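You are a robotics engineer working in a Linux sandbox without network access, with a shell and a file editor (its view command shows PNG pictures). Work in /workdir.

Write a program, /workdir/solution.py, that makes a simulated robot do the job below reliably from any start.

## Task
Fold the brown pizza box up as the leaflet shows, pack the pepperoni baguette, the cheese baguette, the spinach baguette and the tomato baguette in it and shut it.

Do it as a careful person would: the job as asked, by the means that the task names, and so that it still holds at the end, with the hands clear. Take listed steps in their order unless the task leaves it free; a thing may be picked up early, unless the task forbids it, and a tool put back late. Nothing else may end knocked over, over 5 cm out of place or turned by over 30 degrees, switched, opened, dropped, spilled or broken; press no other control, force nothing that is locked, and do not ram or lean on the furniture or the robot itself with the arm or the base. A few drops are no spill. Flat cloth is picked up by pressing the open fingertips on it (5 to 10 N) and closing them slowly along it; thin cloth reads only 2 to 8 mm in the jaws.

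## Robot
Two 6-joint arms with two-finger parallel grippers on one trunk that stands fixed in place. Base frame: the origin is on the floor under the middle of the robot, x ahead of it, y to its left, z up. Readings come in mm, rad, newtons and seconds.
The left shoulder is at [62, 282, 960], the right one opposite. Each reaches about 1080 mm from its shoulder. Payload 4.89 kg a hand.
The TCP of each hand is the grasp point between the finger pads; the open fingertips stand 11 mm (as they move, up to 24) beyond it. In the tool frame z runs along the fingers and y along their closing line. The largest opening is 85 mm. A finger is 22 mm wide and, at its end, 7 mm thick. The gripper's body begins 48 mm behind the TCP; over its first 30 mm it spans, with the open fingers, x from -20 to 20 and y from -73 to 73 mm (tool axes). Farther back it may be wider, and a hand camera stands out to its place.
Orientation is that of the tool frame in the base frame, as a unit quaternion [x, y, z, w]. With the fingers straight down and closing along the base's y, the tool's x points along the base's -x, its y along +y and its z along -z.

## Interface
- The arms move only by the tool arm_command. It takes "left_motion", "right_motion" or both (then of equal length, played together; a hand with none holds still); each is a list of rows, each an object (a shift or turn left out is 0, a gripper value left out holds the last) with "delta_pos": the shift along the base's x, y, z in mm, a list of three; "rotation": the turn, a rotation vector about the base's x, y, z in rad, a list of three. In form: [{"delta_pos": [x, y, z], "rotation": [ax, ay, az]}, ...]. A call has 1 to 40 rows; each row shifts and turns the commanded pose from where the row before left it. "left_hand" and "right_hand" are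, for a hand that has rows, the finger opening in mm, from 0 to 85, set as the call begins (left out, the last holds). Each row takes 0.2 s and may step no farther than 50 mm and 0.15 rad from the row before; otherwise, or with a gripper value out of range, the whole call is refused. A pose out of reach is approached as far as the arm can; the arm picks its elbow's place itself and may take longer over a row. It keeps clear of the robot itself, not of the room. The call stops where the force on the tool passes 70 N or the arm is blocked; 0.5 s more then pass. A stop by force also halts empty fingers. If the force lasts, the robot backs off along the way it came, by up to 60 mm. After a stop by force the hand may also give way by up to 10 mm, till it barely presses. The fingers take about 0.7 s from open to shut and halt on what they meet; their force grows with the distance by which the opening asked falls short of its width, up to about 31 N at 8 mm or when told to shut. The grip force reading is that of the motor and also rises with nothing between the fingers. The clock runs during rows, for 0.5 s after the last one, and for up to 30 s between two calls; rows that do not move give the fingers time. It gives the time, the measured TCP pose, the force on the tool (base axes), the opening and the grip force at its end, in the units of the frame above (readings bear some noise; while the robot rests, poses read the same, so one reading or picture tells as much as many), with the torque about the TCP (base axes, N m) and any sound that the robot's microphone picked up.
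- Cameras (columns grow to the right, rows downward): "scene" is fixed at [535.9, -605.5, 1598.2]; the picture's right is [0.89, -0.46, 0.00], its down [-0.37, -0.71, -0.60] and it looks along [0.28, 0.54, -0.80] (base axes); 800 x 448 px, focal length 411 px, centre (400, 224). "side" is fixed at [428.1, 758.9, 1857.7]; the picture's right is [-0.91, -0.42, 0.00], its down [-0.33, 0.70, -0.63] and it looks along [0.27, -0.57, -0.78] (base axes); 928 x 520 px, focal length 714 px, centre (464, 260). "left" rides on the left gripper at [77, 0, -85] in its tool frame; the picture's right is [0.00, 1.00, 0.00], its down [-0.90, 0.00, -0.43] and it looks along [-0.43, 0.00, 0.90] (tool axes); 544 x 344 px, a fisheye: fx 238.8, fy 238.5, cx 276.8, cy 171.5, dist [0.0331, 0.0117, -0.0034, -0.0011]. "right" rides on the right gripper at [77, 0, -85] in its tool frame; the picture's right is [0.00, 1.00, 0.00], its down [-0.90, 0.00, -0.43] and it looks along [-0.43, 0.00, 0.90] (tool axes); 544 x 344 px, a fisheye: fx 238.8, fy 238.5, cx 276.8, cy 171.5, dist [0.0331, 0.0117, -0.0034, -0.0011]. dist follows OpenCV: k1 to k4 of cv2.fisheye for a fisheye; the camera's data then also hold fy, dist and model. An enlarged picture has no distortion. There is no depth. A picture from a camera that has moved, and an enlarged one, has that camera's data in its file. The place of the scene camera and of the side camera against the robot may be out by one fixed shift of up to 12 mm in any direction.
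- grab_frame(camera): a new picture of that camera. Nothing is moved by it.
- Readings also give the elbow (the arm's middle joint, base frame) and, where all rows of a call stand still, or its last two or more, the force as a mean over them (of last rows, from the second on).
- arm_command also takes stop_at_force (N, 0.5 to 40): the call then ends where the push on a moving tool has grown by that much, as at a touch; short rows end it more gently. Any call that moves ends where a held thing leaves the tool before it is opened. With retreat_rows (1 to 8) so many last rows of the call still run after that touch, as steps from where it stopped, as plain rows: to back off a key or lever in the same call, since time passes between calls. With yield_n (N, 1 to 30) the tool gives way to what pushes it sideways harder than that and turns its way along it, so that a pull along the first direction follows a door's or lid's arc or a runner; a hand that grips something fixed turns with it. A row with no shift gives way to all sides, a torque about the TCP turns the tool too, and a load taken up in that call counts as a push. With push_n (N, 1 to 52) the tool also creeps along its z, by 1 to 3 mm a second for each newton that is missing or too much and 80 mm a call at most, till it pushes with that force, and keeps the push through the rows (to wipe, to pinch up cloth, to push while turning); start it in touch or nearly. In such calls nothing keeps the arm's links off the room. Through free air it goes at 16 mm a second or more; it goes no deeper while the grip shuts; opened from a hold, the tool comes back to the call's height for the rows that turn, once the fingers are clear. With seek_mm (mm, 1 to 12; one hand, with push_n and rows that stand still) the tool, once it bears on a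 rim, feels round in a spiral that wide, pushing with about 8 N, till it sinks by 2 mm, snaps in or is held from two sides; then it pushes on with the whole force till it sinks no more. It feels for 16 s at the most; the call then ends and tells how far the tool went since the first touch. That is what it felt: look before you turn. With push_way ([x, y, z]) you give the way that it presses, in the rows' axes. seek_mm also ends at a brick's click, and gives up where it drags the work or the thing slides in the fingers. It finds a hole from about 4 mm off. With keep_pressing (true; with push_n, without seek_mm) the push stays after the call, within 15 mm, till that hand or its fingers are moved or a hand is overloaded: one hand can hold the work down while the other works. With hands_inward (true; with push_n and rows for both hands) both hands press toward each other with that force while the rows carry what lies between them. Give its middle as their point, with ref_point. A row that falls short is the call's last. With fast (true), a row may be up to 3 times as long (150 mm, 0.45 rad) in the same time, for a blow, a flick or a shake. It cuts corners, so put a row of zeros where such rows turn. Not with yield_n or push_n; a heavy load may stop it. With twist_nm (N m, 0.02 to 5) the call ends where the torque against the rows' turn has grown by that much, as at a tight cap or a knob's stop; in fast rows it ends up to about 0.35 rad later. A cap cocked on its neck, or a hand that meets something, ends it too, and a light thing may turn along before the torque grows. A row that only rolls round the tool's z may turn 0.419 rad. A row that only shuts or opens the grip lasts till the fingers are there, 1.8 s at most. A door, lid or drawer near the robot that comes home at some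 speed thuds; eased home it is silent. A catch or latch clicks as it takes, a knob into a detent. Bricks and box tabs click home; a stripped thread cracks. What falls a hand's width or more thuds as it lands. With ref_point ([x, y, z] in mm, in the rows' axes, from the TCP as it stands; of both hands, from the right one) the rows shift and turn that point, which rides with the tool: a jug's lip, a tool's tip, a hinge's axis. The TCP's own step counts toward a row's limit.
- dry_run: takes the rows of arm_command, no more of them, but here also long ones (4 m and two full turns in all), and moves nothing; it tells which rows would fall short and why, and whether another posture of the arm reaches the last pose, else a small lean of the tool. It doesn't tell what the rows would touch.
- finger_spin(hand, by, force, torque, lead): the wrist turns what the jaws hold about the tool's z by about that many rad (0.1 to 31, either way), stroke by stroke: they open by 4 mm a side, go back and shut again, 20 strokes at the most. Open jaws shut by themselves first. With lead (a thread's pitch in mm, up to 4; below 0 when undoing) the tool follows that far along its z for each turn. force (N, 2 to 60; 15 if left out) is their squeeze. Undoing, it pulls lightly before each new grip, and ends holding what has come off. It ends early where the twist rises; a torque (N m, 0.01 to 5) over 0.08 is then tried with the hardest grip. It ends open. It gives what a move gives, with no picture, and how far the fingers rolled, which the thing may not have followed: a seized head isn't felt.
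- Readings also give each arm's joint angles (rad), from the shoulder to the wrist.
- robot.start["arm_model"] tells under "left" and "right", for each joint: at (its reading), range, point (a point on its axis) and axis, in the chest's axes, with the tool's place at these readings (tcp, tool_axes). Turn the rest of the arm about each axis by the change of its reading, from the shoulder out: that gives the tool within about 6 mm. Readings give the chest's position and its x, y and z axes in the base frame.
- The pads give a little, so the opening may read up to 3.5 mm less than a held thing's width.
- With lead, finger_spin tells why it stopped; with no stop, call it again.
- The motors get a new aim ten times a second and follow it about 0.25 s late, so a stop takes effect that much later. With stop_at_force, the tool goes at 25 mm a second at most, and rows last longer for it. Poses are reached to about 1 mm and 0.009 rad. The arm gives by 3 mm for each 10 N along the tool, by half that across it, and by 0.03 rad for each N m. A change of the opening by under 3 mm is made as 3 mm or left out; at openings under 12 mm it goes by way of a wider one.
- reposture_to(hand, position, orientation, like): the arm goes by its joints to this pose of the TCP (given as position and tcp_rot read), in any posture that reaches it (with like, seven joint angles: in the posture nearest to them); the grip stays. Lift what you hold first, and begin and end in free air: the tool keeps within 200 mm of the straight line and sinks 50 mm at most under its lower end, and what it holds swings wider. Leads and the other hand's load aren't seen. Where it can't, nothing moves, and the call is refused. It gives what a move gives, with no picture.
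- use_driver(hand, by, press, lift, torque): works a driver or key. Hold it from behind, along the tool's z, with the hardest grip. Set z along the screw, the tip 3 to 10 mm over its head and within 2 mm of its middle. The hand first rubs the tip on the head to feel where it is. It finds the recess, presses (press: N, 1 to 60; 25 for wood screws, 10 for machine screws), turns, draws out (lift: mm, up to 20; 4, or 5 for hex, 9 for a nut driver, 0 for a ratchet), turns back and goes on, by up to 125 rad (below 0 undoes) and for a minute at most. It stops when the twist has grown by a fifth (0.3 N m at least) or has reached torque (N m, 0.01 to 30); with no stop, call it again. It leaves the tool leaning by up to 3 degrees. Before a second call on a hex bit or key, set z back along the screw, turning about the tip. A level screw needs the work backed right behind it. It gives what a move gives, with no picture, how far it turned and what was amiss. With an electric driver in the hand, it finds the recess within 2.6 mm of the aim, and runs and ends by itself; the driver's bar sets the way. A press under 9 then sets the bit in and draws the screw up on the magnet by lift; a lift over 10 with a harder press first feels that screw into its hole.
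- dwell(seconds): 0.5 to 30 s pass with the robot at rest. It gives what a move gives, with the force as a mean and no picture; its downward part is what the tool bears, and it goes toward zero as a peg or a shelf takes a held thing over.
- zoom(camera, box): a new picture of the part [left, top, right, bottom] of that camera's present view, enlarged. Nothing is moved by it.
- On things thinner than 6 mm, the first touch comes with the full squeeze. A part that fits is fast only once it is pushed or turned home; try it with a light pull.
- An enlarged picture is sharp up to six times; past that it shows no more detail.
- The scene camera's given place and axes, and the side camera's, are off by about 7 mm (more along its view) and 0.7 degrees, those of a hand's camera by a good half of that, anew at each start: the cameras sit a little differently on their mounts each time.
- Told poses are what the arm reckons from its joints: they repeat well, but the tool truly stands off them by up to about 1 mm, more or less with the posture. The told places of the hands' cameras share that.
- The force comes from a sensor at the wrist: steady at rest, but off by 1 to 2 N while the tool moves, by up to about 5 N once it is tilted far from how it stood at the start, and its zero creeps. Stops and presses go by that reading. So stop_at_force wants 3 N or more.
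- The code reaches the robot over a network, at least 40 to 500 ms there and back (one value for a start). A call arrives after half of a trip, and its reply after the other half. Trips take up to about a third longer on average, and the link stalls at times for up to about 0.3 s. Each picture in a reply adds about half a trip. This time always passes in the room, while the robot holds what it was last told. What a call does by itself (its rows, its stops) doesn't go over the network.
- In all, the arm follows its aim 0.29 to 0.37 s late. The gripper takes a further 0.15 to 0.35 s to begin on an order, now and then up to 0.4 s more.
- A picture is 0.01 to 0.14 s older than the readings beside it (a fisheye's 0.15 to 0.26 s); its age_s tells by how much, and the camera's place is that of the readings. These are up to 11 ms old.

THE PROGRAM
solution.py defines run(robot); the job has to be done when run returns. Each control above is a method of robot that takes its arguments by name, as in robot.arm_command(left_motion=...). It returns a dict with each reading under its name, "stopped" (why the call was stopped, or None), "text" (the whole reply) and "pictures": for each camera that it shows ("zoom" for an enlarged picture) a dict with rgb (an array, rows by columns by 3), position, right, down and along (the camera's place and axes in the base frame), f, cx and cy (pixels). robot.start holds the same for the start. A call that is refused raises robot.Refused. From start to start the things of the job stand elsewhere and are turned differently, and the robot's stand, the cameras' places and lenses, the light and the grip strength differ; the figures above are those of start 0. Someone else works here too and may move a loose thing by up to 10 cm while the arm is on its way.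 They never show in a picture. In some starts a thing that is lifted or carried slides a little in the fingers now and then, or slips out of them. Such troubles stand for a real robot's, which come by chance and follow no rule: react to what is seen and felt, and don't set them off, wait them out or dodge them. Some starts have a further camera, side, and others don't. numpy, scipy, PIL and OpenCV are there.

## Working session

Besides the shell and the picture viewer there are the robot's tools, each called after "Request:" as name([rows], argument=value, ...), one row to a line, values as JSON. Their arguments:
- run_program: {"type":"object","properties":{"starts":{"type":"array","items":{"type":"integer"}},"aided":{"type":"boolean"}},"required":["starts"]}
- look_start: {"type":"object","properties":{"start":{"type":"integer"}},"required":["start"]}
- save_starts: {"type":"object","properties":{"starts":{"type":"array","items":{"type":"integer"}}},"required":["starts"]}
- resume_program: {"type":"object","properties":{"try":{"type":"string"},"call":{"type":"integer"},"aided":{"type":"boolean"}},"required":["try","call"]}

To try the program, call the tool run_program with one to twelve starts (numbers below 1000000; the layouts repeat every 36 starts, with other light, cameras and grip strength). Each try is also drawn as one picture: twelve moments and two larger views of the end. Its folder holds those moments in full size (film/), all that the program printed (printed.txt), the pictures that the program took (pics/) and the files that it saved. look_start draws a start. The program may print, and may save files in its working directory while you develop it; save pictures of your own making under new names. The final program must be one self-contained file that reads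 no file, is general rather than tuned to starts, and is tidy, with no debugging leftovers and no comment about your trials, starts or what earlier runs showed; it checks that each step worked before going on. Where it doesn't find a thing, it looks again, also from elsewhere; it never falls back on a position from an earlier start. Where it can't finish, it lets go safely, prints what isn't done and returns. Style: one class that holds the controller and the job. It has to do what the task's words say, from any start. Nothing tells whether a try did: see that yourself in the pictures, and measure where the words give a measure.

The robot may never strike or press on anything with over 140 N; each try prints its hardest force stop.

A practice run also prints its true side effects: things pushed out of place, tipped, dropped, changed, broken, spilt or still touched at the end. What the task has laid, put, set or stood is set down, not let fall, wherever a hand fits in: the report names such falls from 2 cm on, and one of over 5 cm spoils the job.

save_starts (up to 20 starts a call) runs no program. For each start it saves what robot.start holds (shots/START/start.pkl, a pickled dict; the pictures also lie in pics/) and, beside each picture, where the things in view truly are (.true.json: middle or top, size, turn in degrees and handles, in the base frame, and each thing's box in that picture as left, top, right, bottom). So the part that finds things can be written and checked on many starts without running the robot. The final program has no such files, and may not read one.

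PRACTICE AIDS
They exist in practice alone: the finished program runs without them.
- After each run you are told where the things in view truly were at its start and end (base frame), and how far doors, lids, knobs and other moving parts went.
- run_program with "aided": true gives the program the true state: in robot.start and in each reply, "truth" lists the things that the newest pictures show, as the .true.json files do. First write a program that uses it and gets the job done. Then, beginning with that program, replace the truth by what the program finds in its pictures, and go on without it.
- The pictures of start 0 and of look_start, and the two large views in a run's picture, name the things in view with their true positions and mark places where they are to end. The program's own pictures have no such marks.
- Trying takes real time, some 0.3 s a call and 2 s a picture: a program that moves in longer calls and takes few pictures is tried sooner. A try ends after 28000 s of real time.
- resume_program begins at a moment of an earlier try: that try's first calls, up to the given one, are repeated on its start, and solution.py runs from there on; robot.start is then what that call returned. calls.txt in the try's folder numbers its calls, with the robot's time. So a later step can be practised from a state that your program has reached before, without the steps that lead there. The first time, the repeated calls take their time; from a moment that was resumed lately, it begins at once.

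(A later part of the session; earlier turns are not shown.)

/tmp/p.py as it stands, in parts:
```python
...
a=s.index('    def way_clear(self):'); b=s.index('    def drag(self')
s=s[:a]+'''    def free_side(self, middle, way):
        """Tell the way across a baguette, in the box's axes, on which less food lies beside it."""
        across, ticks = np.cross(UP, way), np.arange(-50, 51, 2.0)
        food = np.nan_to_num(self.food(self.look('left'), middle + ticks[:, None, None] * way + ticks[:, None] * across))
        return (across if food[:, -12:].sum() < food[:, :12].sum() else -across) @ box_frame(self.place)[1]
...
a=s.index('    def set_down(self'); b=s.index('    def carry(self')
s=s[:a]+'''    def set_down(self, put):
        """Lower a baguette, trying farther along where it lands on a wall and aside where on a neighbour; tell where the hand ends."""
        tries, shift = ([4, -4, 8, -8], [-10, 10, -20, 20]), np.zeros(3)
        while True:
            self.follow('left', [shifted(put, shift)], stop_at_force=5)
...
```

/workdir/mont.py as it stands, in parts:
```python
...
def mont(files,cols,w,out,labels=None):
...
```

Request:
run_program(starts=[120,121,122,123,124,125,126,127,128,129,130,131])

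```text
start 120: the program ran to its end; ended at 1038 s after 428 calls; force stops 0; side effects: none; picture: runs/096_start120/film.png
truly, at the start (base frame, mm): brown pizza box middle [770.0, -15.0, 741.0], turned 171.0 degrees; pepperoni baguette middle [857.0, 343.0, 757.0], turned 110.0 degrees; brown pizza box inside top [769.0, -16.0, 743.0], turned 171.0 degrees; cheese baguette middle [781.0, 318.0, 757.0], turned 105.0 degrees; spinach baguette middle [705.0, 294.0, 757.0], turned 109.0 degrees; tomato baguette middle [628.0, 269.0, 757.0], turned 107.0 degrees; brown pizza box right back ear middle [607.0, -102.0, 741.0], turned to 0.0 degrees (shut 90.0, open 0.0); brown pizza box right lid wing middle [599.0, -214.0, 741.0], turned to 0.0 degrees (shut 90.0, open 0.0); brown pizza box right side middle [626.0, 9.0, 741.0], turned to 0.0 degrees (shut 90.0, open 0.0); brown pizza box back wall middle [751.0, -126.0, 741.0], turned to -0.0 degrees (shut 90.0, open 0.0); brown pizza box lid middle [733.0, -233.0, 741.0], turned to 0.0 degrees (shut 90.0, open 0.0); baguette board middle [743.0, 306.0, 744.0], turned 108.0 degrees; brown pizza box right front ear middle [645.0, 120.0, 741.0], turned to -0.0 degrees (shut 90.0, open 0.0); brown pizza box lid flap middle [716.0, -335.0, 741.0], turned to 0.0 degrees (shut 90.0, open 0.0); brown pizza box front wall middle [788.0, 97.0, 741.0], turned to -0.0 degrees (shut 90.0, open 0.0); brown pizza box wall top middle [793.0, 127.0, 741.0], turned to -0.0 degrees (shut 90.0, open 0.0)
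truly, at the end (base frame, mm): brown pizza box middle [721.0, -62.0, 741.0], turned 157.0 degrees; pepperoni baguette middle [642.0, -33.0, 752.0], turned 67.0 degrees; brown pizza box inside top [720.0, -64.0, 743.0], turned 157.0 degrees; cheese baguette middle [796.0, -98.0, 752.0], turned 67.0 degrees; tomato baguette middle [742.0, -77.0, 752.0], turned 66.0 degrees
truly, parts that move: brown pizza box right back ear turns from 90 (shut) to 0 (open) degrees: 0 at the start, -27.9 to 149.9 on the way, 89.5 at the end; brown pizza box right lid wing turns from 90 (shut) to 0 (open) degrees: 0 at the start, -0.2 to 152.6 on the way, 89.8 at the end; brown pizza box right side turns from 90 (shut) to 0 (open) degrees: 0 at the start, 0 to 146.7 on the way, 89.9 at the end; brown pizza box back wall turns from 90 (shut) to 0 (open) degrees: -0 at the start, -0 to 90.5 on the way, 87.7 at the end; brown pizza box lid turns from 90 (shut) to 0 (open) degrees: 0 at the start, 0 to 93.2 on the way, 93.2 at the end; brown pizza box right front ear turns from 90 (shut) to 0 (open) degrees: -0 at the start, -27.9 to 134.7 on the way, 89.6 at the end; brown pizza box lid flap turns from 90 (shut) to 0 (open) degrees: 0 at the start, -11.8 to 100.7 on the way, 86.6 at the end; brown pizza box front wall turns from 90 (shut) to 0 (open) degrees: -0 at the start, -0 to 90.5 on the way, 89.5 at the end
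The box is folded, packed and shut.

start 121: the program ran to its end; ended at 1065 s after 444 calls; force stops 0; side effects: none; picture: runs/096_start121/film.png
truly, at the start (base frame, mm): brown pizza box middle [770.0, -134.0, 741.0], turned 170.0 degrees; pepperoni baguette middle [653.0, 269.0, 757.0], turned -115.0 degrees; brown pizza box inside top [769.0, -135.0, 743.0], turned 170.0 degrees; cheese baguette middle [724.0, 233.0, 757.0], turned -120.0 degrees; spinach baguette middle [796.0, 197.0, 757.0], turned -116.0 degrees; tomato baguette middle [867.0, 160.0, 757.0], turned -118.0 degrees; brown pizza box back wall middle [750.0, -245.0, 741.0], turned to -0.0 degrees (shut 90.0, open 0.0); brown pizza box lid middle [731.0, -352.0, 741.0], turned to 0.0 degrees (shut 90.0, open 0.0); brown pizza box right back ear middle [607.0, -219.0, 741.0], turned to 0.0 degrees (shut 90.0, open 0.0); brown pizza box right lid wing middle [598.0, -332.0, 741.0], turned to 0.0 degrees (shut 90.0, open 0.0); brown pizza box left back ear middle [893.0, -270.0, 741.0], turned to 0.0 degrees (shut 90.0, open 0.0); brown pizza box right side middle [626.0, -108.0, 741.0], turned to 0.0 degrees (shut 90.0, open 0.0); brown pizza box left lid wing middle [864.0, -379.0, 741.0], turned to 0.0 degrees (shut 90.0, open 0.0); brown pizza box lid flap middle [713.0, -454.0, 741.0], turned to 0.0 degrees (shut 90.0, open 0.0); brown pizza box left side middle [913.0, -159.0, 741.0], turned to 0.0 degrees (shut 90.0, open 0.0); brown pizza box front wall middle [789.0, -22.0, 741.0], turned to -0.0 degrees (shut 90.0, open 0.0)
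truly, at the end (base frame, mm): brown pizza box middle [702.0, -119.0, 741.0], turned 148.0 degrees; pepperoni baguette middle [624.0, -79.0, 752.0], turned -126.0 degrees; brown pizza box inside top [701.0, -120.0, 743.0], turned 148.0 degrees; cheese baguette middle [771.0, -167.0, 752.0], turned -121.0 degrees; spinach baguette middle [665.0, -101.0, 752.0], turned -125.0 degrees; tomato baguette middle [719.0, -133.0, 752.0], turned -122.0 degrees
truly, parts that move: brown pizza box back wall turns from 90 (shut) to 0 (open) degrees: -0 at the start, -0 to 90.5 on the way, 87.7 at the end; brown pizza box lid turns from 90 (shut) to 0 (open) degrees: 0 at the start, 0 to 93.1 on the way, 93.1 at the end; brown pizza box right back ear turns from 90 (shut) to 0 (open) degrees: 0 at the start, -27.8 to 149.3 on the way, 89.5 at the end; brown pizza box right lid wing turns from 90 (shut) to 0 (open) degrees: 0 at the start, 0 to 152 on the way, 90 at the end; brown pizza box left back ear turns from 90 (shut) to 0 (open) degrees: 0 at the start, -26.8 to 146.1 on the way, 89.5 at the end; brown pizza box right side turns from 90 (shut) to 0 (open) degrees: 0 at the start, 0 to 146.2 on the way, 90 at the end; brown pizza box left lid wing turns from 90 (shut) to 0 (open) degrees: 0 at the start, -0.1 to 154.3 on the way, 91 at the end; brown pizza box lid flap turns from 90 (shut) to 0 (open) degrees: 0 at the start, -11.9 to 104.1 on the way, 86.7 at the end
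The box is folded, packed and shut.

start 122: the program ran to its end; ended at 1105 s after 446 calls; force stops 0; side effects: none; picture: runs/096_start122/film.png
truly, at the start (base frame, mm): brown pizza box middle [713.0, -110.0, 741.0], turned 172.0 degrees; pepperoni baguette middle [664.0, 251.0, 757.0], turned -108.0 degrees; brown pizza box inside top [713.0, -112.0, 743.0], turned 172.0 degrees; cheese baguette middle [739.0, 224.0, 757.0], turned -113.0 degrees; spinach baguette middle [814.0, 196.0, 757.0], turned -109.0 degrees; tomato baguette middle [889.0, 168.0, 757.0], turned -111.0 degrees; brown pizza box back wall middle [697.0, -223.0, 741.0], turned to -0.0 degrees (shut 90.0, open 0.0); baguette board middle [777.0, 210.0, 744.0], turned -110.0 degrees; brown pizza box right back ear middle [553.0, -201.0, 741.0], turned to 0.0 degrees (shut 90.0, open 0.0); brown pizza box right side middle [569.0, -89.0, 741.0], turned to 0.0 degrees (shut 90.0, open 0.0); brown pizza box lid middle [681.0, -329.0, 741.0], turned to 0.0 degrees (shut 90.0, open 0.0); brown pizza box right lid wing middle [547.0, -313.0, 741.0], turned to 0.0 degrees (shut 90.0, open 0.0); brown pizza box front wall middle [730.0, 2.0, 741.0], turned to -0.0 degrees (shut 90.0, open 0.0); brown pizza box right front ear middle [586.0, 22.0, 741.0], turned to -0.0 degrees (shut 90.0, open 0.0); brown pizza box left back ear middle [841.0, -243.0, 741.0], turned to 0.0 degrees (shut 90.0, open 0.0); brown pizza box left side middle [857.0, -131.0, 741.0], turned to 0.0 degrees (shut 90.0, open 0.0)
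truly, at the end (base frame, mm): brown pizza box middle [691.0, -112.0, 741.0], turned 163.0 degrees; pepperoni baguette middle [613.0, -89.0, 752.0], turned -110.0 degrees; brown pizza box inside top [691.0, -114.0, 743.0], turned 163.0 degrees; cheese baguette middle [765.0, -139.0, 752.0], turned -106.0 degrees; spinach baguette middle [657.0, -103.0, 752.0], turned -109.0 degrees; tomato baguette middle [710.0, -121.0, 752.0], turned -107.0 degrees
truly, parts that move: brown pizza box back wall turns from 90 (shut) to 0 (open) degrees: -0 at the start, -0.2 to 90.5 on the way, 87.7 at the end; brown pizza box right back ear turns from 90 (shut) to 0 (open) degrees: 0 at the start, -27.9 to 148.1 on the way, 89.5 at the end; brown pizza box right side turns from 90 (shut) to 0 (open) degrees: 0 at the start, 0 to 146.6 on the way, 90 at the end; brown pizza box lid turns from 90 (shut) to 0 (open) degrees: 0 at the start, 0 to 93 on the way, 93 at the end; brown pizza box right lid wing turns from 90 (shut) to 0 (open) degrees: 0 at the start, 0 to 151.7 on the way, 90 at the end; brown pizza box front wall turns from 90 (shut) to 0 (open) degrees: -0 at the start, -0 to 90.5 on the way, 89.5 at the end; brown pizza box right front ear turns from 90 (shut) to 0 (open) degrees: -0 at the start, -27.9 to 134 on the way, 89.6 at the end; brown pizza box left back ear turns from 90 (shut) to 0 (open) degrees: 0 at the start, -27.9 to 147.4 on the way, 89.5 at the end
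The box is folded, packed and shut.

start 123: the program ran to its end; ended at 1140 s after 442 calls; force stops 0; side effects: none; picture: runs/096_start123/film.png
truly, at the start (base frame, mm): brown pizza box middle [730.0, -281.0, 741.0], turned 152.0 degrees; pepperoni baguette middle [834.0, 46.0, 757.0], turned 39.0 degrees; brown pizza box inside top [729.0, -283.0, 743.0], turned 152.0 degrees; cheese baguette middle [786.0, 110.0, 757.0], turned 34.0 degrees; spinach baguette middle [738.0, 174.0, 757.0], turned 38.0 degrees; tomato baguette middle [690.0, 238.0, 757.0], turned 36.0 degrees; brown pizza box right side middle [602.0, -212.0, 741.0], turned to 0.0 degrees (shut 90.0, open 0.0); brown pizza box right back ear middle [549.0, -312.0, 741.0], turned to 0.0 degrees (shut 90.0, open 0.0); brown pizza box right front ear middle [655.0, -113.0, 741.0], turned to -0.0 degrees (shut 90.0, open 0.0); brown pizza box back wall middle [677.0, -381.0, 741.0], turned to -0.0 degrees (shut 90.0, open 0.0); brown pizza box right lid wing middle [505.0, -416.0, 741.0], turned to 0.0 degrees (shut 90.0, open 0.0); brown pizza box front wall middle [783.0, -181.0, 741.0], turned to -0.0 degrees (shut 90.0, open 0.0); brown pizza box wall top middle [798.0, -155.0, 741.0], turned to -0.0 degrees (shut 90.0, open 0.0); baguette board middle [762.0, 142.0, 744.0], turned 37.0 degrees; brown pizza box lid middle [626.0, -476.0, 741.0], turned to 0.0 degrees (shut 90.0, open 0.0); brown pizza box inner wall middle [811.0, -129.0, 741.0], turned to -0.0 degrees (shut 90.0, open 0.0)
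truly, at the end (base frame, mm): brown pizza box middle [683.0, -133.0, 741.0], turned 158.0 degrees; pepperoni baguette middle [602.0, -101.0, 752.0], turned 67.0 degrees; brown pizza box inside top [682.0, -135.0, 743.0], turned 158.0 degrees; cheese baguette middle [759.0, -166.0, 752.0], turned 68.0 degrees; spinach baguette middle [643.0, -121.0, 752.0], turned 68.0 degrees; tomato baguette middle [701.0, -143.0, 752.0], turned 68.0 degrees
truly, parts that move: brown pizza box right side turns from 90 (shut) to 0 (open) degrees: 0 at the start, 0 to 146.9 on the way, 89.9 at the end; brown pizza box right back ear turns from 90 (shut) to 0 (open) degrees: 0 at the start, -28.2 to 149.7 on the way, 89.5 at the end; brown pizza box right front ear turns from 90 (shut) to 0 (open) degrees: -0 at the start, -28.2 to 137.1 on the way, 89.6 at the end; brown pizza box back wall turns from 90 (shut) to 0 (open) degrees: -0 at the start, -0 to 90.5 on the way, 87.7 at the end; brown pizza box right lid wing turns from 90 (shut) to 0 (open) degrees: 0 at the start, 0 to 152.4 on the way, 89.8 at the end; brown pizza box front wall turns from 90 (shut) to 0 (open) degrees: -0 at the start, -0 to 90.5 on the way, 89.5 at the end; brown pizza box wall top turns from 90 (shut) to 0 (open) degrees: -0 at the start, -0 to 98.5 on the way, 81 at the end; brown pizza box lid turns from 90 (shut) to 0 (open) degrees: 0 at the start, 0 to 93.3 on the way, 93.3 at the end
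The box is folded, packed and shut.

start 124: the program ran to its end; ended at 1021 s after 432 calls; force stops 0; side effects: none; picture: runs/096_start124/film.png
truly, at the start (base frame, mm): brown pizza box middle [782.0, -188.0, 741.0], turned -142.0 degrees; pepperoni baguette middle [568.0, 221.0, 757.0], turned 156.0 degrees; brown pizza box inside top [783.0, -189.0, 743.0], turned -142.0 degrees; cheese baguette middle [533.0, 149.0, 757.0], turned 151.0 degrees; spinach baguette middle [498.0, 77.0, 757.0], turned 155.0 degrees; tomato baguette middle [464.0, 5.0, 757.0], turned 153.0 degrees; baguette board middle [516.0, 113.0, 744.0], turned 154.0 degrees; brown pizza box right front ear middle [598.0, -188.0, 741.0], turned to -0.0 degrees (shut 90.0, open 0.0); brown pizza box right side middle [667.0, -277.0, 741.0], turned to 0.0 degrees (shut 90.0, open 0.0); brown pizza box inner wall middle [676.0, -52.0, 741.0], turned to -0.0 degrees (shut 90.0, open 0.0); brown pizza box left front ear middle [828.0, -10.0, 741.0], turned to -0.0 degrees (shut 90.0, open 0.0); brown pizza box wall top middle [694.0, -75.0, 741.0], turned to -0.0 degrees (shut 90.0, open 0.0); brown pizza box right back ear middle [736.0, -366.0, 741.0], turned to 0.0 degrees (shut 90.0, open 0.0); brown pizza box front wall middle [713.0, -98.0, 741.0], turned to -0.0 degrees (shut 90.0, open 0.0); leaflet middle [1018.0, 67.0, 873.0], turned -56.0 degrees; brown pizza box back wall middle [852.0, -277.0, 741.0], turned to -0.0 degrees (shut 90.0, open 0.0)
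truly, at the end (base frame, mm): brown pizza box middle [681.0, -147.0, 741.0], turned 155.0 degrees; pepperoni baguette middle [600.0, -114.0, 752.0], turned 63.0 degrees; brown pizza box inside top [680.0, -148.0, 743.0], turned 155.0 degrees; cheese baguette middle [756.0, -186.0, 752.0], turned 66.0 degrees; spinach baguette middle [643.0, -131.0, 752.0], turned 64.0 degrees; tomato baguette middle [700.0, -157.0, 752.0], turned 65.0 degrees; baguette board middle [516.0, 113.0, 744.0], turned 154.0 degrees
truly, parts that move: brown pizza box right front ear turns from 90 (shut) to 0 (open) degrees: -0 at the start, -27.9 to 135.6 on the way, 89.6 at the end; brown pizza box right side turns from 90 (shut) to 0 (open) degrees: 0 at the start, 0 to 146.2 on the way, 89.6 at the end; brown pizza box inner wall turns from 90 (shut) to 0 (open) degrees: -0 at the start, -1.1 to 107.3 on the way, 97.7 at the end; brown pizza box left front ear turns from 90 (shut) to 0 (open) degrees: -0 at the start, -26.2 to 132.8 on the way, 89.6 at the end; brown pizza box wall top turns from 90 (shut) to 0 (open) degrees: -0 at the start, -0 to 98.5 on the way, 81.5 at the end; brown pizza box right back ear turns from 90 (shut) to 0 (open) degrees: 0 at the start, -27.8 to 148.6 on the way, 89.5 at the end; brown pizza box front wall turns from 90 (shut) to 0 (open) degrees: -0 at the start, -0 to 90.5 on the way, 89.5 at the end; brown pizza box back wall turns from 90 (shut) to 0 (open) degrees: -0 at the start, -0.3 to 90.5 on the way, 87.7 at the end
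The box is folded, packed and shut.

start 125: the program ran to its end; ended at 1026 s after 436 calls; force stops 0; side effects: none; picture: runs/096_start125/film.png
truly, at the start (base frame, mm): brown pizza box middle [718.0, -256.0, 741.0], turned -164.0 degrees; pepperoni baguette middle [749.0, 262.0, 757.0], turned 165.0 degrees; brown pizza box inside top [718.0, -257.0, 743.0], turned -164.0 degrees; cheese baguette middle [726.0, 186.0, 757.0], turned 160.0 degrees; spinach baguette middle [703.0, 109.0, 757.0], turned 164.0 degrees; tomato baguette middle [680.0, 33.0, 757.0], turned 162.0 degrees; baguette board middle [715.0, 148.0, 744.0], turned 163.0 degrees; brown pizza box right side middle [578.0, -295.0, 741.0], turned to 0.0 degrees (shut 90.0, open 0.0); brown pizza box right front ear middle [547.0, -187.0, 741.0], turned to -0.0 degrees (shut 90.0, open 0.0); brown pizza box right back ear middle [608.0, -403.0, 741.0], turned to 0.0 degrees (shut 90.0, open 0.0); brown pizza box front wall middle [687.0, -146.0, 741.0], turned to -0.0 degrees (shut 90.0, open 0.0); brown pizza box wall top middle [679.0, -118.0, 741.0], turned to -0.0 degrees (shut 90.0, open 0.0); brown pizza box inner wall middle [671.0, -89.0, 741.0], turned to -0.0 degrees (shut 90.0, open 0.0); brown pizza box back wall middle [748.0, -365.0, 741.0], turned to -0.0 degrees (shut 90.0, open 0.0); brown pizza box right lid wing middle [649.0, -508.0, 741.0], turned to 0.0 degrees (shut 90.0, open 0.0); brown pizza box left side middle [858.0, -216.0, 741.0], turned to 0.0 degrees (shut 90.0, open 0.0)
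truly, at the end (base frame, mm): brown pizza box middle [678.0, -159.0, 741.0], turned 174.0 degrees; pepperoni baguette middle [591.0, -155.0, 752.0], turned 86.0 degrees; brown pizza box inside top [677.0, -161.0, 743.0], turned 174.0 degrees; cheese baguette middle [759.0, -171.0, 752.0], turned 84.0 degrees; spinach baguette middle [637.0, -157.0, 752.0], turned 84.0 degrees; tomato baguette middle [698.0, -163.0, 752.0], turned 85.0 degrees
truly, parts that move: brown pizza box right side turns from 90 (shut) to 0 (open) degrees: 0 at the start, 0 to 146.6 on the way, 89.9 at the end; brown pizza box right front ear turns from 90 (shut) to 0 (open) degrees: -0 at the start, -27.9 to 133.5 on the way, 89.6 at the end; brown pizza box right back ear turns from 90 (shut) to 0 (open) degrees: 0 at the start, -27.9 to 149.1 on the way, 89.5 at the end; brown pizza box front wall turns from 90 (shut) to 0 (open) degrees: -0 at the start, -0 to 90.5 on the way, 89.5 at the end; brown pizza box wall top turns from 90 (shut) to 0 (open) degrees: -0 at the start, -0 to 98.5 on the way, 80.6 at the end; brown pizza box inner wall turns from 90 (shut) to 0 (open) degrees: -0 at the start, -1.2 to 109.7 on the way, 98.6 at the end; brown pizza box back wall turns from 90 (shut) to 0 (open) degrees: -0 at the start, -0.1 to 90.5 on the way, 87.6 at the end; brown pizza box right lid wing turns from 90 (shut) to 0 (open) degrees: 0 at the start, 0 to 152.7 on the way, 90.1 at the end
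The box is folded, packed and shut.

start 126: the program ran to its end; ended at 1038 s after 434 calls; force stops 0; side effects: none; picture: runs/096_start126/film.png
truly, at the start (base frame, mm): brown pizza box middle [725.0, -110.0, 741.0], turned 148.0 degrees; pepperoni baguette middle [611.0, 305.0, 757.0], turned -80.0 degrees; brown pizza box inside top [724.0, -111.0, 743.0], turned 148.0 degrees; cheese baguette middle [691.0, 315.0, 757.0], turned -85.0 degrees; spinach baguette middle [770.0, 326.0, 757.0], turned -81.0 degrees; tomato baguette middle [849.0, 336.0, 757.0], turned -83.0 degrees; brown pizza box right side middle [601.0, -34.0, 741.0], turned to 0.0 degrees (shut 90.0, open 0.0); brown pizza box right back ear middle [542.0, -130.0, 741.0], turned to 0.0 degrees (shut 90.0, open 0.0); brown pizza box back wall middle [666.0, -206.0, 741.0], turned to -0.0 degrees (shut 90.0, open 0.0); brown pizza box right lid wing middle [492.0, -231.0, 741.0], turned to 0.0 degrees (shut 90.0, open 0.0); brown pizza box right front ear middle [659.0, 62.0, 741.0], turned to -0.0 degrees (shut 90.0, open 0.0); brown pizza box lid middle [609.0, -299.0, 741.0], turned to -0.0 degrees (shut 90.0, open 0.0); brown pizza box front wall middle [784.0, -13.0, 741.0], turned to -0.0 degrees (shut 90.0, open 0.0); brown pizza box wall top middle [800.0, 12.0, 741.0], turned to -0.0 degrees (shut 90.0, open 0.0); baguette board middle [730.0, 321.0, 744.0], turned -82.0 degrees; brown pizza box left side middle [849.0, -186.0, 741.0], turned to 0.0 degrees (shut 90.0, open 0.0)
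truly, at the end (base frame, mm): brown pizza box middle [704.0, -115.0, 741.0], turned 156.0 degrees; pepperoni baguette middle [629.0, -85.0, 752.0], turned -115.0 degrees; brown pizza box inside top [704.0, -116.0, 743.0], turned 156.0 degrees; cheese baguette middle [778.0, -155.0, 752.0], turned -114.0 degrees; spinach baguette middle [672.0, -102.0, 752.0], turned -117.0 degrees; tomato baguette middle [726.0, -130.0, 752.0], turned -114.0 degrees; baguette board middle [730.0, 321.0, 744.0], turned -82.0 degrees
truly, parts that move: brown pizza box right side turns from 90 (shut) to 0 (open) degrees: 0 at the start, 0 to 146.6 on the way, 89.8 at the end; brown pizza box right back ear turns from 90 (shut) to 0 (open) degrees: 0 at the start, -27.9 to 148.8 on the way, 89.5 at the end; brown pizza box back wall turns from 90 (shut) to 0 (open) degrees: -0 at the start, -0.1 to 90.5 on the way, 87.7 at the end; brown pizza box right lid wing turns from 90 (shut) to 0 (open) degrees: 0 at the start, 0 to 154 on the way, 91.6 at the end; brown pizza box right front ear turns from 90 (shut) to 0 (open) degrees: -0 at the start, -27.9 to 133.8 on the way, 89.6 at the end; brown pizza box lid turns from 90 (shut) to 0 (open) degrees: -0 at the start, -0 to 93.1 on the way, 93.1 at the end; brown pizza box front wall turns from 90 (shut) to 0 (open) degrees: -0 at the start, -0 to 90.6 on the way, 89.5 at the end; brown pizza box wall top turns from 90 (shut) to 0 (open) degrees: -0 at the start, -0 to 98.6 on the way, 80.7 at the end
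The box is folded, packed and shut.

start 127: the program ran to its end; ended at 1212 s after 477 calls; force stops 0; side effects: none; picture: runs/096_start127/film.png
truly, at the start (base frame, mm): brown pizza box middle [723.0, -277.0, 741.0], turned -174.0 degrees; pepperoni baguette middle [742.0, 38.0, 757.0], turned -17.0 degrees; brown pizza box inside top [724.0, -279.0, 743.0], turned -174.0 degrees; cheese baguette middle [768.0, 113.0, 757.0], turned -22.0 degrees; spinach baguette middle [794.0, 189.0, 757.0], turned -18.0 degrees; tomato baguette middle [819.0, 265.0, 757.0], turned -20.0 degrees; brown pizza box right side middle [578.0, -292.0, 741.0], turned to 0.0 degrees (shut 90.0, open 0.0); brown pizza box right front ear middle [568.0, -180.0, 741.0], turned to -0.0 degrees (shut 90.0, open 0.0); brown pizza box right back ear middle [590.0, -404.0, 741.0], turned to 0.0 degrees (shut 90.0, open 0.0); brown pizza box front wall middle [712.0, -165.0, 741.0], turned to -0.0 degrees (shut 90.0, open 0.0); baguette board middle [781.0, 151.0, 744.0], turned -19.0 degrees; brown pizza box wall top middle [709.0, -135.0, 741.0], turned to -0.0 degrees (shut 90.0, open 0.0); brown pizza box back wall middle [734.0, -390.0, 741.0], turned to -0.0 degrees (shut 90.0, open 0.0); brown pizza box inner wall middle [706.0, -106.0, 741.0], turned to -0.0 degrees (shut 90.0, open 0.0); brown pizza box right lid wing middle [611.0, -514.0, 741.0], turned to 0.0 degrees (shut 90.0, open 0.0); brown pizza box lid middle [745.0, -498.0, 741.0], turned to 0.0 degrees (shut 90.0, open 0.0)
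truly, at the end (base frame, mm): brown pizza box middle [684.0, -130.0, 741.0], turned 158.0 degrees; pepperoni baguette middle [607.0, -101.0, 752.0], turned -112.0 degrees; brown pizza box inside top [684.0, -132.0, 743.0], turned 158.0 degrees; cheese baguette middle [759.0, -164.0, 752.0], turned -112.0 degrees; spinach baguette middle [649.0, -121.0, 752.0], turned -112.0 degrees; tomato baguette middle [707.0, -143.0, 752.0], turned -112.0 degrees
truly, parts that move: brown pizza box right side turns from 90 (shut) to 0 (open) degrees: 0 at the start, 0 to 146.6 on the way, 89.8 at the end; brown pizza box right front ear turns from 90 (shut) to 0 (open) degrees: -0 at the start, -27.9 to 134.8 on the way, 89.6 at the end; brown pizza box right back ear turns from 90 (shut) to 0 (open) degrees: 0 at the start, -27.9 to 148.7 on the way, 89.5 at the end; brown pizza box front wall turns from 90 (shut) to 0 (open) degrees: -0 at the start, -0 to 90.6 on the way, 89.5 at the end; brown pizza box wall top turns from 90 (shut) to 0 (open) degrees: -0 at the start, -0 to 98.6 on the way, 81.2 at the end; brown pizza box back wall turns from 90 (shut) to 0 (open) degrees: -0 at the start, -0.2 to 90.5 on the way, 87.6 at the end; brown pizza box inner wall turns from 90 (shut) to 0 (open) degrees: -0 at the start, -1 to 109.7 on the way, 97.9 at the end; brown pizza box right lid wing turns from 90 (shut) to 0 (open) degrees: 0 at the start, -0.1 to 151.5 on the way, 90.2 at the end
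The box is folded, packed and shut.

start 128: the program ran to its end; ended at 1041 s after 438 calls; force stops 0; side effects: none; picture: runs/096_start128/film.png
truly, at the start (base frame, mm): brown pizza box middle [788.0, -226.0, 741.0], turned 178.0 degrees; pepperoni baguette middle [995.0, 47.0, 757.0], turned 51.0 degrees; brown pizza box inside top [788.0, -228.0, 743.0], turned 178.0 degrees; cheese baguette middle [935.0, 99.0, 757.0], turned 46.0 degrees; spinach baguette middle [874.0, 151.0, 757.0], turned 50.0 degrees; tomato baguette middle [813.0, 203.0, 757.0], turned 48.0 degrees; brown pizza box right back ear middle [639.0, -334.0, 741.0], turned to 0.0 degrees (shut 90.0, open 0.0); brown pizza box right lid wing middle [645.0, -446.0, 741.0], turned to 0.0 degrees (shut 90.0, open 0.0); brown pizza box right side middle [642.0, -221.0, 741.0], turned to 0.0 degrees (shut 90.0, open 0.0); brown pizza box back wall middle [784.0, -340.0, 741.0], turned to -0.0 degrees (shut 90.0, open 0.0); brown pizza box lid middle [780.0, -447.0, 741.0], turned to 0.0 degrees (shut 90.0, open 0.0); brown pizza box right front ear middle [646.0, -109.0, 741.0], turned to -0.0 degrees (shut 90.0, open 0.0); brown pizza box lid flap middle [777.0, -551.0, 741.0], turned to 0.0 degrees (shut 90.0, open 0.0); brown pizza box front wall middle [791.0, -113.0, 741.0], turned to -0.0 degrees (shut 90.0, open 0.0); brown pizza box wall top middle [792.0, -83.0, 741.0], turned to -0.0 degrees (shut 90.0, open 0.0); brown pizza box left back ear middle [929.0, -344.0, 741.0], turned to 0.0 degrees (shut 90.0, open 0.0)
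truly, at the end (base frame, mm): brown pizza box middle [767.0, -104.0, 741.0], turned 178.0 degrees; pepperoni baguette middle [680.0, -107.0, 752.0], turned -92.0 degrees; brown pizza box inside top [767.0, -106.0, 743.0], turned 178.0 degrees; cheese baguette middle [849.0, -111.0, 752.0], turned -95.0 degrees; spinach baguette middle [726.0, -106.0, 752.0], turned 89.0 degrees; tomato baguette middle [787.0, -110.0, 752.0], turned 89.0 degrees
truly, parts that move: brown pizza box right back ear turns from 90 (shut) to 0 (open) degrees: 0 at the start, -40.1 to 151 on the way, 89.5 at the end; brown pizza box right lid wing turns from 90 (shut) to 0 (open) degrees: 0 at the start, 0 to 152.9 on the way, 90.1 at the end; brown pizza box right side turns from 90 (shut) to 0 (open) degrees: 0 at the start, 0 to 149.7 on the way, 89.9 at the end; brown pizza box back wall turns from 90 (shut) to 0 (open) degrees: -0 at the start, -0 to 90.5 on the way, 87.7 at the end; brown pizza box lid turns from 90 (shut) to 0 (open) degrees: 0 at the start, 0 to 93.3 on the way, 93.3 at the end; brown pizza box right front ear turns from 90 (shut) to 0 (open) degrees: -0 at the start, -40.2 to 138.1 on the way, 89.6 at the end; brown pizza box lid flap turns from 90 (shut) to 0 (open) degrees: 0 at the start, -10.8 to 102.2 on the way, 86.5 at the end; brown pizza box front wall turns from 90 (shut) to 0 (open) degrees: -0 at the start, -0 to 90.5 on the way, 89.5 at the end
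The box is folded, packed and shut.

start 129: the program ran to its end; ended at 1051 s after 429 calls; force stops 0; side effects: none; picture: runs/096_start129/film.png
truly, at the start (base frame, mm): brown pizza box middle [708.0, -230.0, 741.0], turned 164.0 degrees; pepperoni baguette middle [939.0, 130.0, 757.0], turned 76.0 degrees; brown pizza box inside top [708.0, -232.0, 743.0], turned 164.0 degrees; cheese baguette middle [862.0, 151.0, 757.0], turned 71.0 degrees; spinach baguette middle [785.0, 172.0, 757.0], turned 75.0 degrees; tomato baguette middle [708.0, 194.0, 757.0], turned 73.0 degrees; brown pizza box right back ear middle [537.0, -297.0, 741.0], turned to 0.0 degrees (shut 90.0, open 0.0); brown pizza box right side middle [569.0, -189.0, 741.0], turned to 0.0 degrees (shut 90.0, open 0.0); baguette board middle [823.0, 162.0, 744.0], turned 74.0 degrees; brown pizza box right lid wing middle [515.0, -408.0, 741.0], turned to 0.0 degrees (shut 90.0, open 0.0); brown pizza box back wall middle [676.0, -339.0, 741.0], turned to -0.0 degrees (shut 90.0, open 0.0); brown pizza box lid middle [646.0, -443.0, 741.0], turned to 0.0 degrees (shut 90.0, open 0.0); brown pizza box right front ear middle [601.0, -81.0, 741.0], turned to -0.0 degrees (shut 90.0, open 0.0); brown pizza box lid flap middle [616.0, -542.0, 741.0], turned to 0.0 degrees (shut 90.0, open 0.0); brown pizza box front wall middle [740.0, -122.0, 741.0], turned to -0.0 degrees (shut 90.0, open 0.0); brown pizza box left back ear middle [816.0, -379.0, 741.0], turned to 0.0 degrees (shut 90.0, open 0.0)
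truly, at the end (base frame, mm): brown pizza box middle [690.0, -138.0, 741.0], turned 149.0 degrees; pepperoni baguette middle [615.0, -95.0, 752.0], turned 59.0 degrees; brown pizza box inside top [689.0, -139.0, 743.0], turned 149.0 degrees; cheese baguette middle [760.0, -181.0, 752.0], turned 59.0 degrees; spinach baguette middle [652.0, -121.0, 752.0], turned 60.0 degrees; tomato baguette middle [707.0, -150.0, 752.0], turned 61.0 degrees
truly, parts that move: brown pizza box right back ear turns from 90 (shut) to 0 (open) degrees: 0 at the start, -27.9 to 149.8 on the way, 89.5 at the end; brown pizza box right side turns from 90 (shut) to 0 (open) degrees: 0 at the start, 0 to 146.6 on the way, 89.7 at the end; brown pizza box right lid wing turns from 90 (shut) to 0 (open) degrees: 0 at the start, 0 to 152.7 on the way, 90.1 at the end; brown pizza box back wall turns from 90 (shut) to 0 (open) degrees: -0 at the start, -0 to 90.5 on the way, 87.7 at the end; brown pizza box lid turns from 90 (shut) to 0 (open) degrees: 0 at the start, 0 to 93.2 on the way, 93.2 at the end; brown pizza box right front ear turns from 90 (shut) to 0 (open) degrees: -0 at the start, -27.9 to 136.6 on the way, 89.6 at the end; brown pizza box lid flap turns from 90 (shut) to 0 (open) degrees: 0 at the start, -8.1 to 102.5 on the way, 86.6 at the end; brown pizza box front wall turns from 90 (shut) to 0 (open) degrees: -0 at the start, -0 to 90.5 on the way, 89.5 at the end
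The box is folded, packed and shut.

start 130: the program ran to its end; ended at 1150 s after 459 calls; force stops 0; side effects: none; picture: runs/096_start130/film.png
truly, at the start (base frame, mm): brown pizza box middle [733.0, -357.0, 741.0], turned 179.0 degrees; pepperoni baguette middle [986.0, 35.0, 757.0], turned 78.0 degrees; brown pizza box inside top [733.0, -359.0, 743.0], turned 179.0 degrees; cheese baguette middle [908.0, 55.0, 757.0], turned 73.0 degrees; spinach baguette middle [830.0, 74.0, 757.0], turned 77.0 degrees; tomato baguette middle [753.0, 93.0, 757.0], turned 75.0 degrees; brown pizza box right side middle [587.0, -354.0, 741.0], turned to 0.0 degrees (shut 90.0, open 0.0); brown pizza box right front ear middle [590.0, -241.0, 741.0], turned to -0.0 degrees (shut 90.0, open 0.0); brown pizza box right back ear middle [584.0, -466.0, 741.0], turned to 0.0 degrees (shut 90.0, open 0.0); brown pizza box front wall middle [735.0, -244.0, 741.0], turned to -0.0 degrees (shut 90.0, open 0.0); brown pizza box wall top middle [736.0, -214.0, 741.0], turned to -0.0 degrees (shut 90.0, open 0.0); brown pizza box inner wall middle [737.0, -185.0, 741.0], turned to -0.0 degrees (shut 90.0, open 0.0); brown pizza box back wall middle [730.0, -471.0, 741.0], turned to -0.0 degrees (shut 90.0, open 0.0); brown pizza box right lid wing middle [592.0, -579.0, 741.0], turned to 0.0 degrees (shut 90.0, open 0.0); brown pizza box left side middle [878.0, -361.0, 741.0], turned to 0.0 degrees (shut 90.0, open 0.0); brown pizza box lid middle [727.0, -579.0, 741.0], turned to 0.0 degrees (shut 90.0, open 0.0)
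truly, at the end (base frame, mm): brown pizza box middle [691.0, -132.0, 741.0], turned 151.0 degrees; pepperoni baguette middle [613.0, -98.0, 752.0], turned 57.0 degrees; brown pizza box inside top [691.0, -134.0, 743.0], turned 151.0 degrees; cheese baguette middle [767.0, -175.0, 752.0], turned 62.0 degrees; spinach baguette middle [658.0, -114.0, 752.0], turned 58.0 degrees; tomato baguette middle [711.0, -147.0, 752.0], turned 61.0 degrees
truly, parts that move: brown pizza box right side turns from 90 (shut) to 0 (open) degrees: 0 at the start, 0 to 146.1 on the way, 89.4 at the end; brown pizza box right front ear turns from 90 (shut) to 0 (open) degrees: -0 at the start, -27.6 to 135 on the way, 89.6 at the end; brown pizza box right back ear turns from 90 (shut) to 0 (open) degrees: 0 at the start, -27.6 to 149.3 on the way, 89.5 at the end; brown pizza box front wall turns from 90 (shut) to 0 (open) degrees: -0 at the start, -0 to 93.6 on the way, 89.5 at the end; brown pizza box wall top turns from 90 (shut) to 0 (open) degrees: -0 at the start, -0 to 97.4 on the way, 80.8 at the end; brown pizza box inner wall turns from 90 (shut) to 0 (open) degrees: -0 at the start, -1.1 to 109.5 on the way, 98.3 at the end; brown pizza box back wall turns from 90 (shut) to 0 (open) degrees: -0 at the start, -0 to 90.5 on the way, 87.6 at the end; brown pizza box right lid wing turns from 90 (shut) to 0 (open) degrees: 0 at the start, -0.1 to 150.9 on the way, 89.6 at the end
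The box is folded, packed and shut.

start 131: the program ran to its end; ended at 1093 s after 427 calls; force stops 0; side effects: none; picture: runs/096_start131/film.png
truly, at the start (base frame, mm): brown pizza box middle [726.0, -190.0, 741.0], turned 178.0 degrees; pepperoni baguette middle [1005.0, 347.0, 757.0], turned 146.0 degrees; brown pizza box inside top [726.0, -192.0, 743.0], turned 178.0 degrees; cheese baguette middle [958.0, 282.0, 757.0], turned 141.0 degrees; spinach baguette middle [911.0, 218.0, 757.0], turned 145.0 degrees; tomato baguette middle [863.0, 153.0, 757.0], turned 143.0 degrees; brown pizza box back wall middle [721.0, -304.0, 741.0], turned to -0.0 degrees (shut 90.0, open 0.0); brown pizza box right side middle [580.0, -184.0, 741.0], turned to 0.0 degrees (shut 90.0, open 0.0); brown pizza box right back ear middle [576.0, -297.0, 741.0], turned to 0.0 degrees (shut 90.0, open 0.0); brown pizza box front wall middle [730.0, -77.0, 741.0], turned to -0.0 degrees (shut 90.0, open 0.0); brown pizza box lid middle [717.0, -411.0, 741.0], turned to 0.0 degrees (shut 90.0, open 0.0); brown pizza box right front ear middle [585.0, -72.0, 741.0], turned to -0.0 degrees (shut 90.0, open 0.0); brown pizza box wall top middle [732.0, -47.0, 741.0], turned to -0.0 degrees (shut 90.0, open 0.0); brown pizza box right lid wing middle [582.0, -409.0, 741.0], turned to 0.0 degrees (shut 90.0, open 0.0); brown pizza box left side middle [871.0, -196.0, 741.0], turned to 0.0 degrees (shut 90.0, open 0.0); brown pizza box left back ear middle [867.0, -309.0, 741.0], turned to 0.0 degrees (shut 90.0, open 0.0)
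truly, at the end (base frame, mm): brown pizza box middle [745.0, -58.0, 741.0], turned 148.0 degrees; pepperoni baguette middle [674.0, -18.0, 752.0], turned 57.0 degrees; brown pizza box inside top [744.0, -59.0, 743.0], turned 148.0 degrees; cheese baguette middle [813.0, -104.0, 752.0], turned 57.0 degrees; spinach baguette middle [717.0, -44.0, 752.0], turned 56.0 degrees; tomato baguette middle [766.0, -73.0, 752.0], turned 57.0 degrees
truly, parts that move: brown pizza box back wall turns from 90 (shut) to 0 (open) degrees: -0 at the start, -0 to 90.5 on the way, 87.7 at the end; brown pizza box right side turns from 90 (shut) to 0 (open) degrees: 0 at the start, 0 to 147.1 on the way, 89.8 at the end; brown pizza box right back ear turns from 90 (shut) to 0 (open) degrees: 0 at the start, -28.8 to 147.5 on the way, 89.5 at the end; brown pizza box front wall turns from 90 (shut) to 0 (open) degrees: -0 at the start, -0 to 90.5 on the way, 89.5 at the end; brown pizza box lid turns from 90 (shut) to 0 (open) degrees: 0 at the start, 0 to 93.3 on the way, 93.3 at the end; brown pizza box right front ear turns from 90 (shut) to 0 (open) degrees: -0 at the start, -28.8 to 136.5 on the way, 89.6 at the end; brown pizza box wall top turns from 90 (shut) to 0 (open) degrees: -0 at the start, -0 to 98.4 on the way, 81.4 at the end; brown pizza box right lid wing turns from 90 (shut) to 0 (open) degrees: 0 at the start, 0 to 153.3 on the way, 91.2 at the end
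The box is folded, packed and shut.
```

```bash
cd /workdir && cp solution.py baseline2.py && ls runs/096_start120 runs/096_start120/film && ls runs/096_start120/pics | tail -14 && cat mont.py
```

```text
runs/096_start120:
calls.txt
film
film.png
pics
printed.txt
solution.py

runs/096_start120/film:
00_0s.png
01_41s.png
02_73s.png
03_119s.png
04_175s.png
05_236s.png
06_330s.png
07_418s.png
08_585s.png
09_820s.png
10_914s.png
11_1038s.png
443_left.json
443_left.png
447_left.json
447_left.png
453_left.json
453_left.png
454_left.json
454_left.png
457_right.json
457_right.png
459_right.json
459_right.png
479_left.json
479_left.png
import sys
from PIL import Image, ImageDraw
def mont(files,cols,w,out,labels=None):
    ims=[Image.open(f).convert('RGB') if isinstance(f,str) else f for f in files]
    h=int(ims[0].height*w/ims[0].width)
    rows=(len(ims)+cols-1)//cols
    M=Image.new('RGB',(cols*w,rows*h))
    for i,im in enumerate(ims):
        im=im.resize((w,h),Image.LANCZOS)
        ImageDraw.Draw(im).text((3,3),labels[i] if labels else str(files[i])[-30:],fill=(255,255,0))
        M.paste(im,((i%cols)*w,(i//cols)*h))
    M.save(out)
if __name__=='__main__':
    mont(sys.argv[4:],int(sys.argv[1]),int(sys.argv[2]),sys.argv[3])
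```

View /workdir/runs/096_start120/film.png

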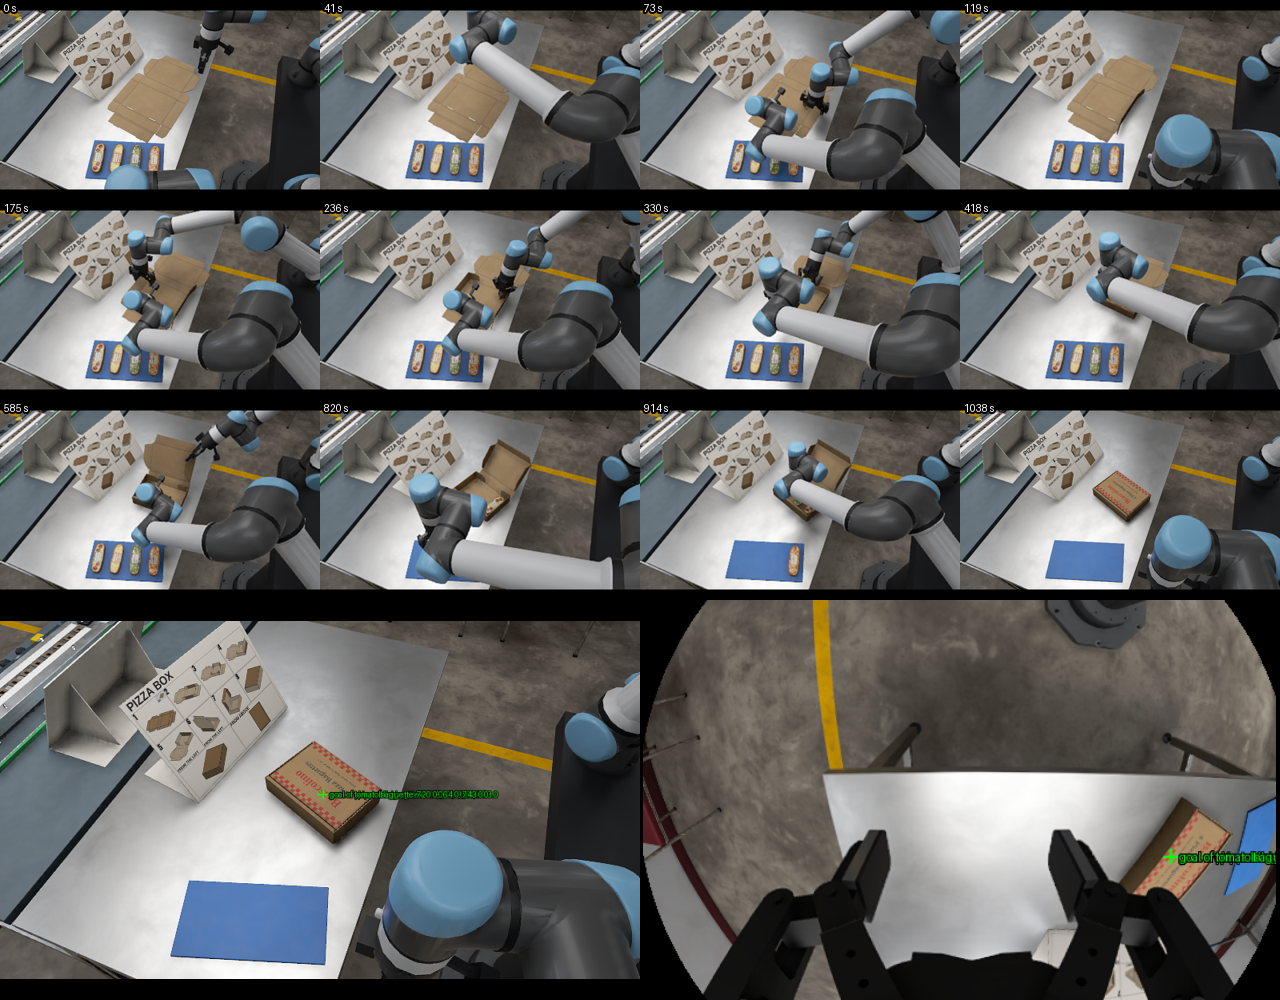

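```bash
cd /workdir && cat > endcheck.py <<'EOF'
"""endcheck.py run: last look into the open box, last look at the shut box, end frame"""
import sys,glob,os
from mont import mont
fs=[];lb=[]
for d in sorted(glob.glob(f'runs/{sys.argv[1]}*'),key=lambda d:int(d.split('start')[1])):
    p=sorted(glob.glob(d+'/pics/*.png')); k=max(i for i,f in enumerate(p) if f.endswith('right.png'))
    while p[k].endswith('right.png'): k-=1
    fs+=[p[k],p[-1],sorted(glob.glob(d+'/film/*.png'))[-1]]; lb+=[d.split('_')[1],'','']
mont(fs,6,300,'v/a.png',lb)
EOF
python endcheck.py 096; cat runs/096*/printed.txt | sort | uniq -c
```

```text
     12 The box is folded, packed and shut.
```

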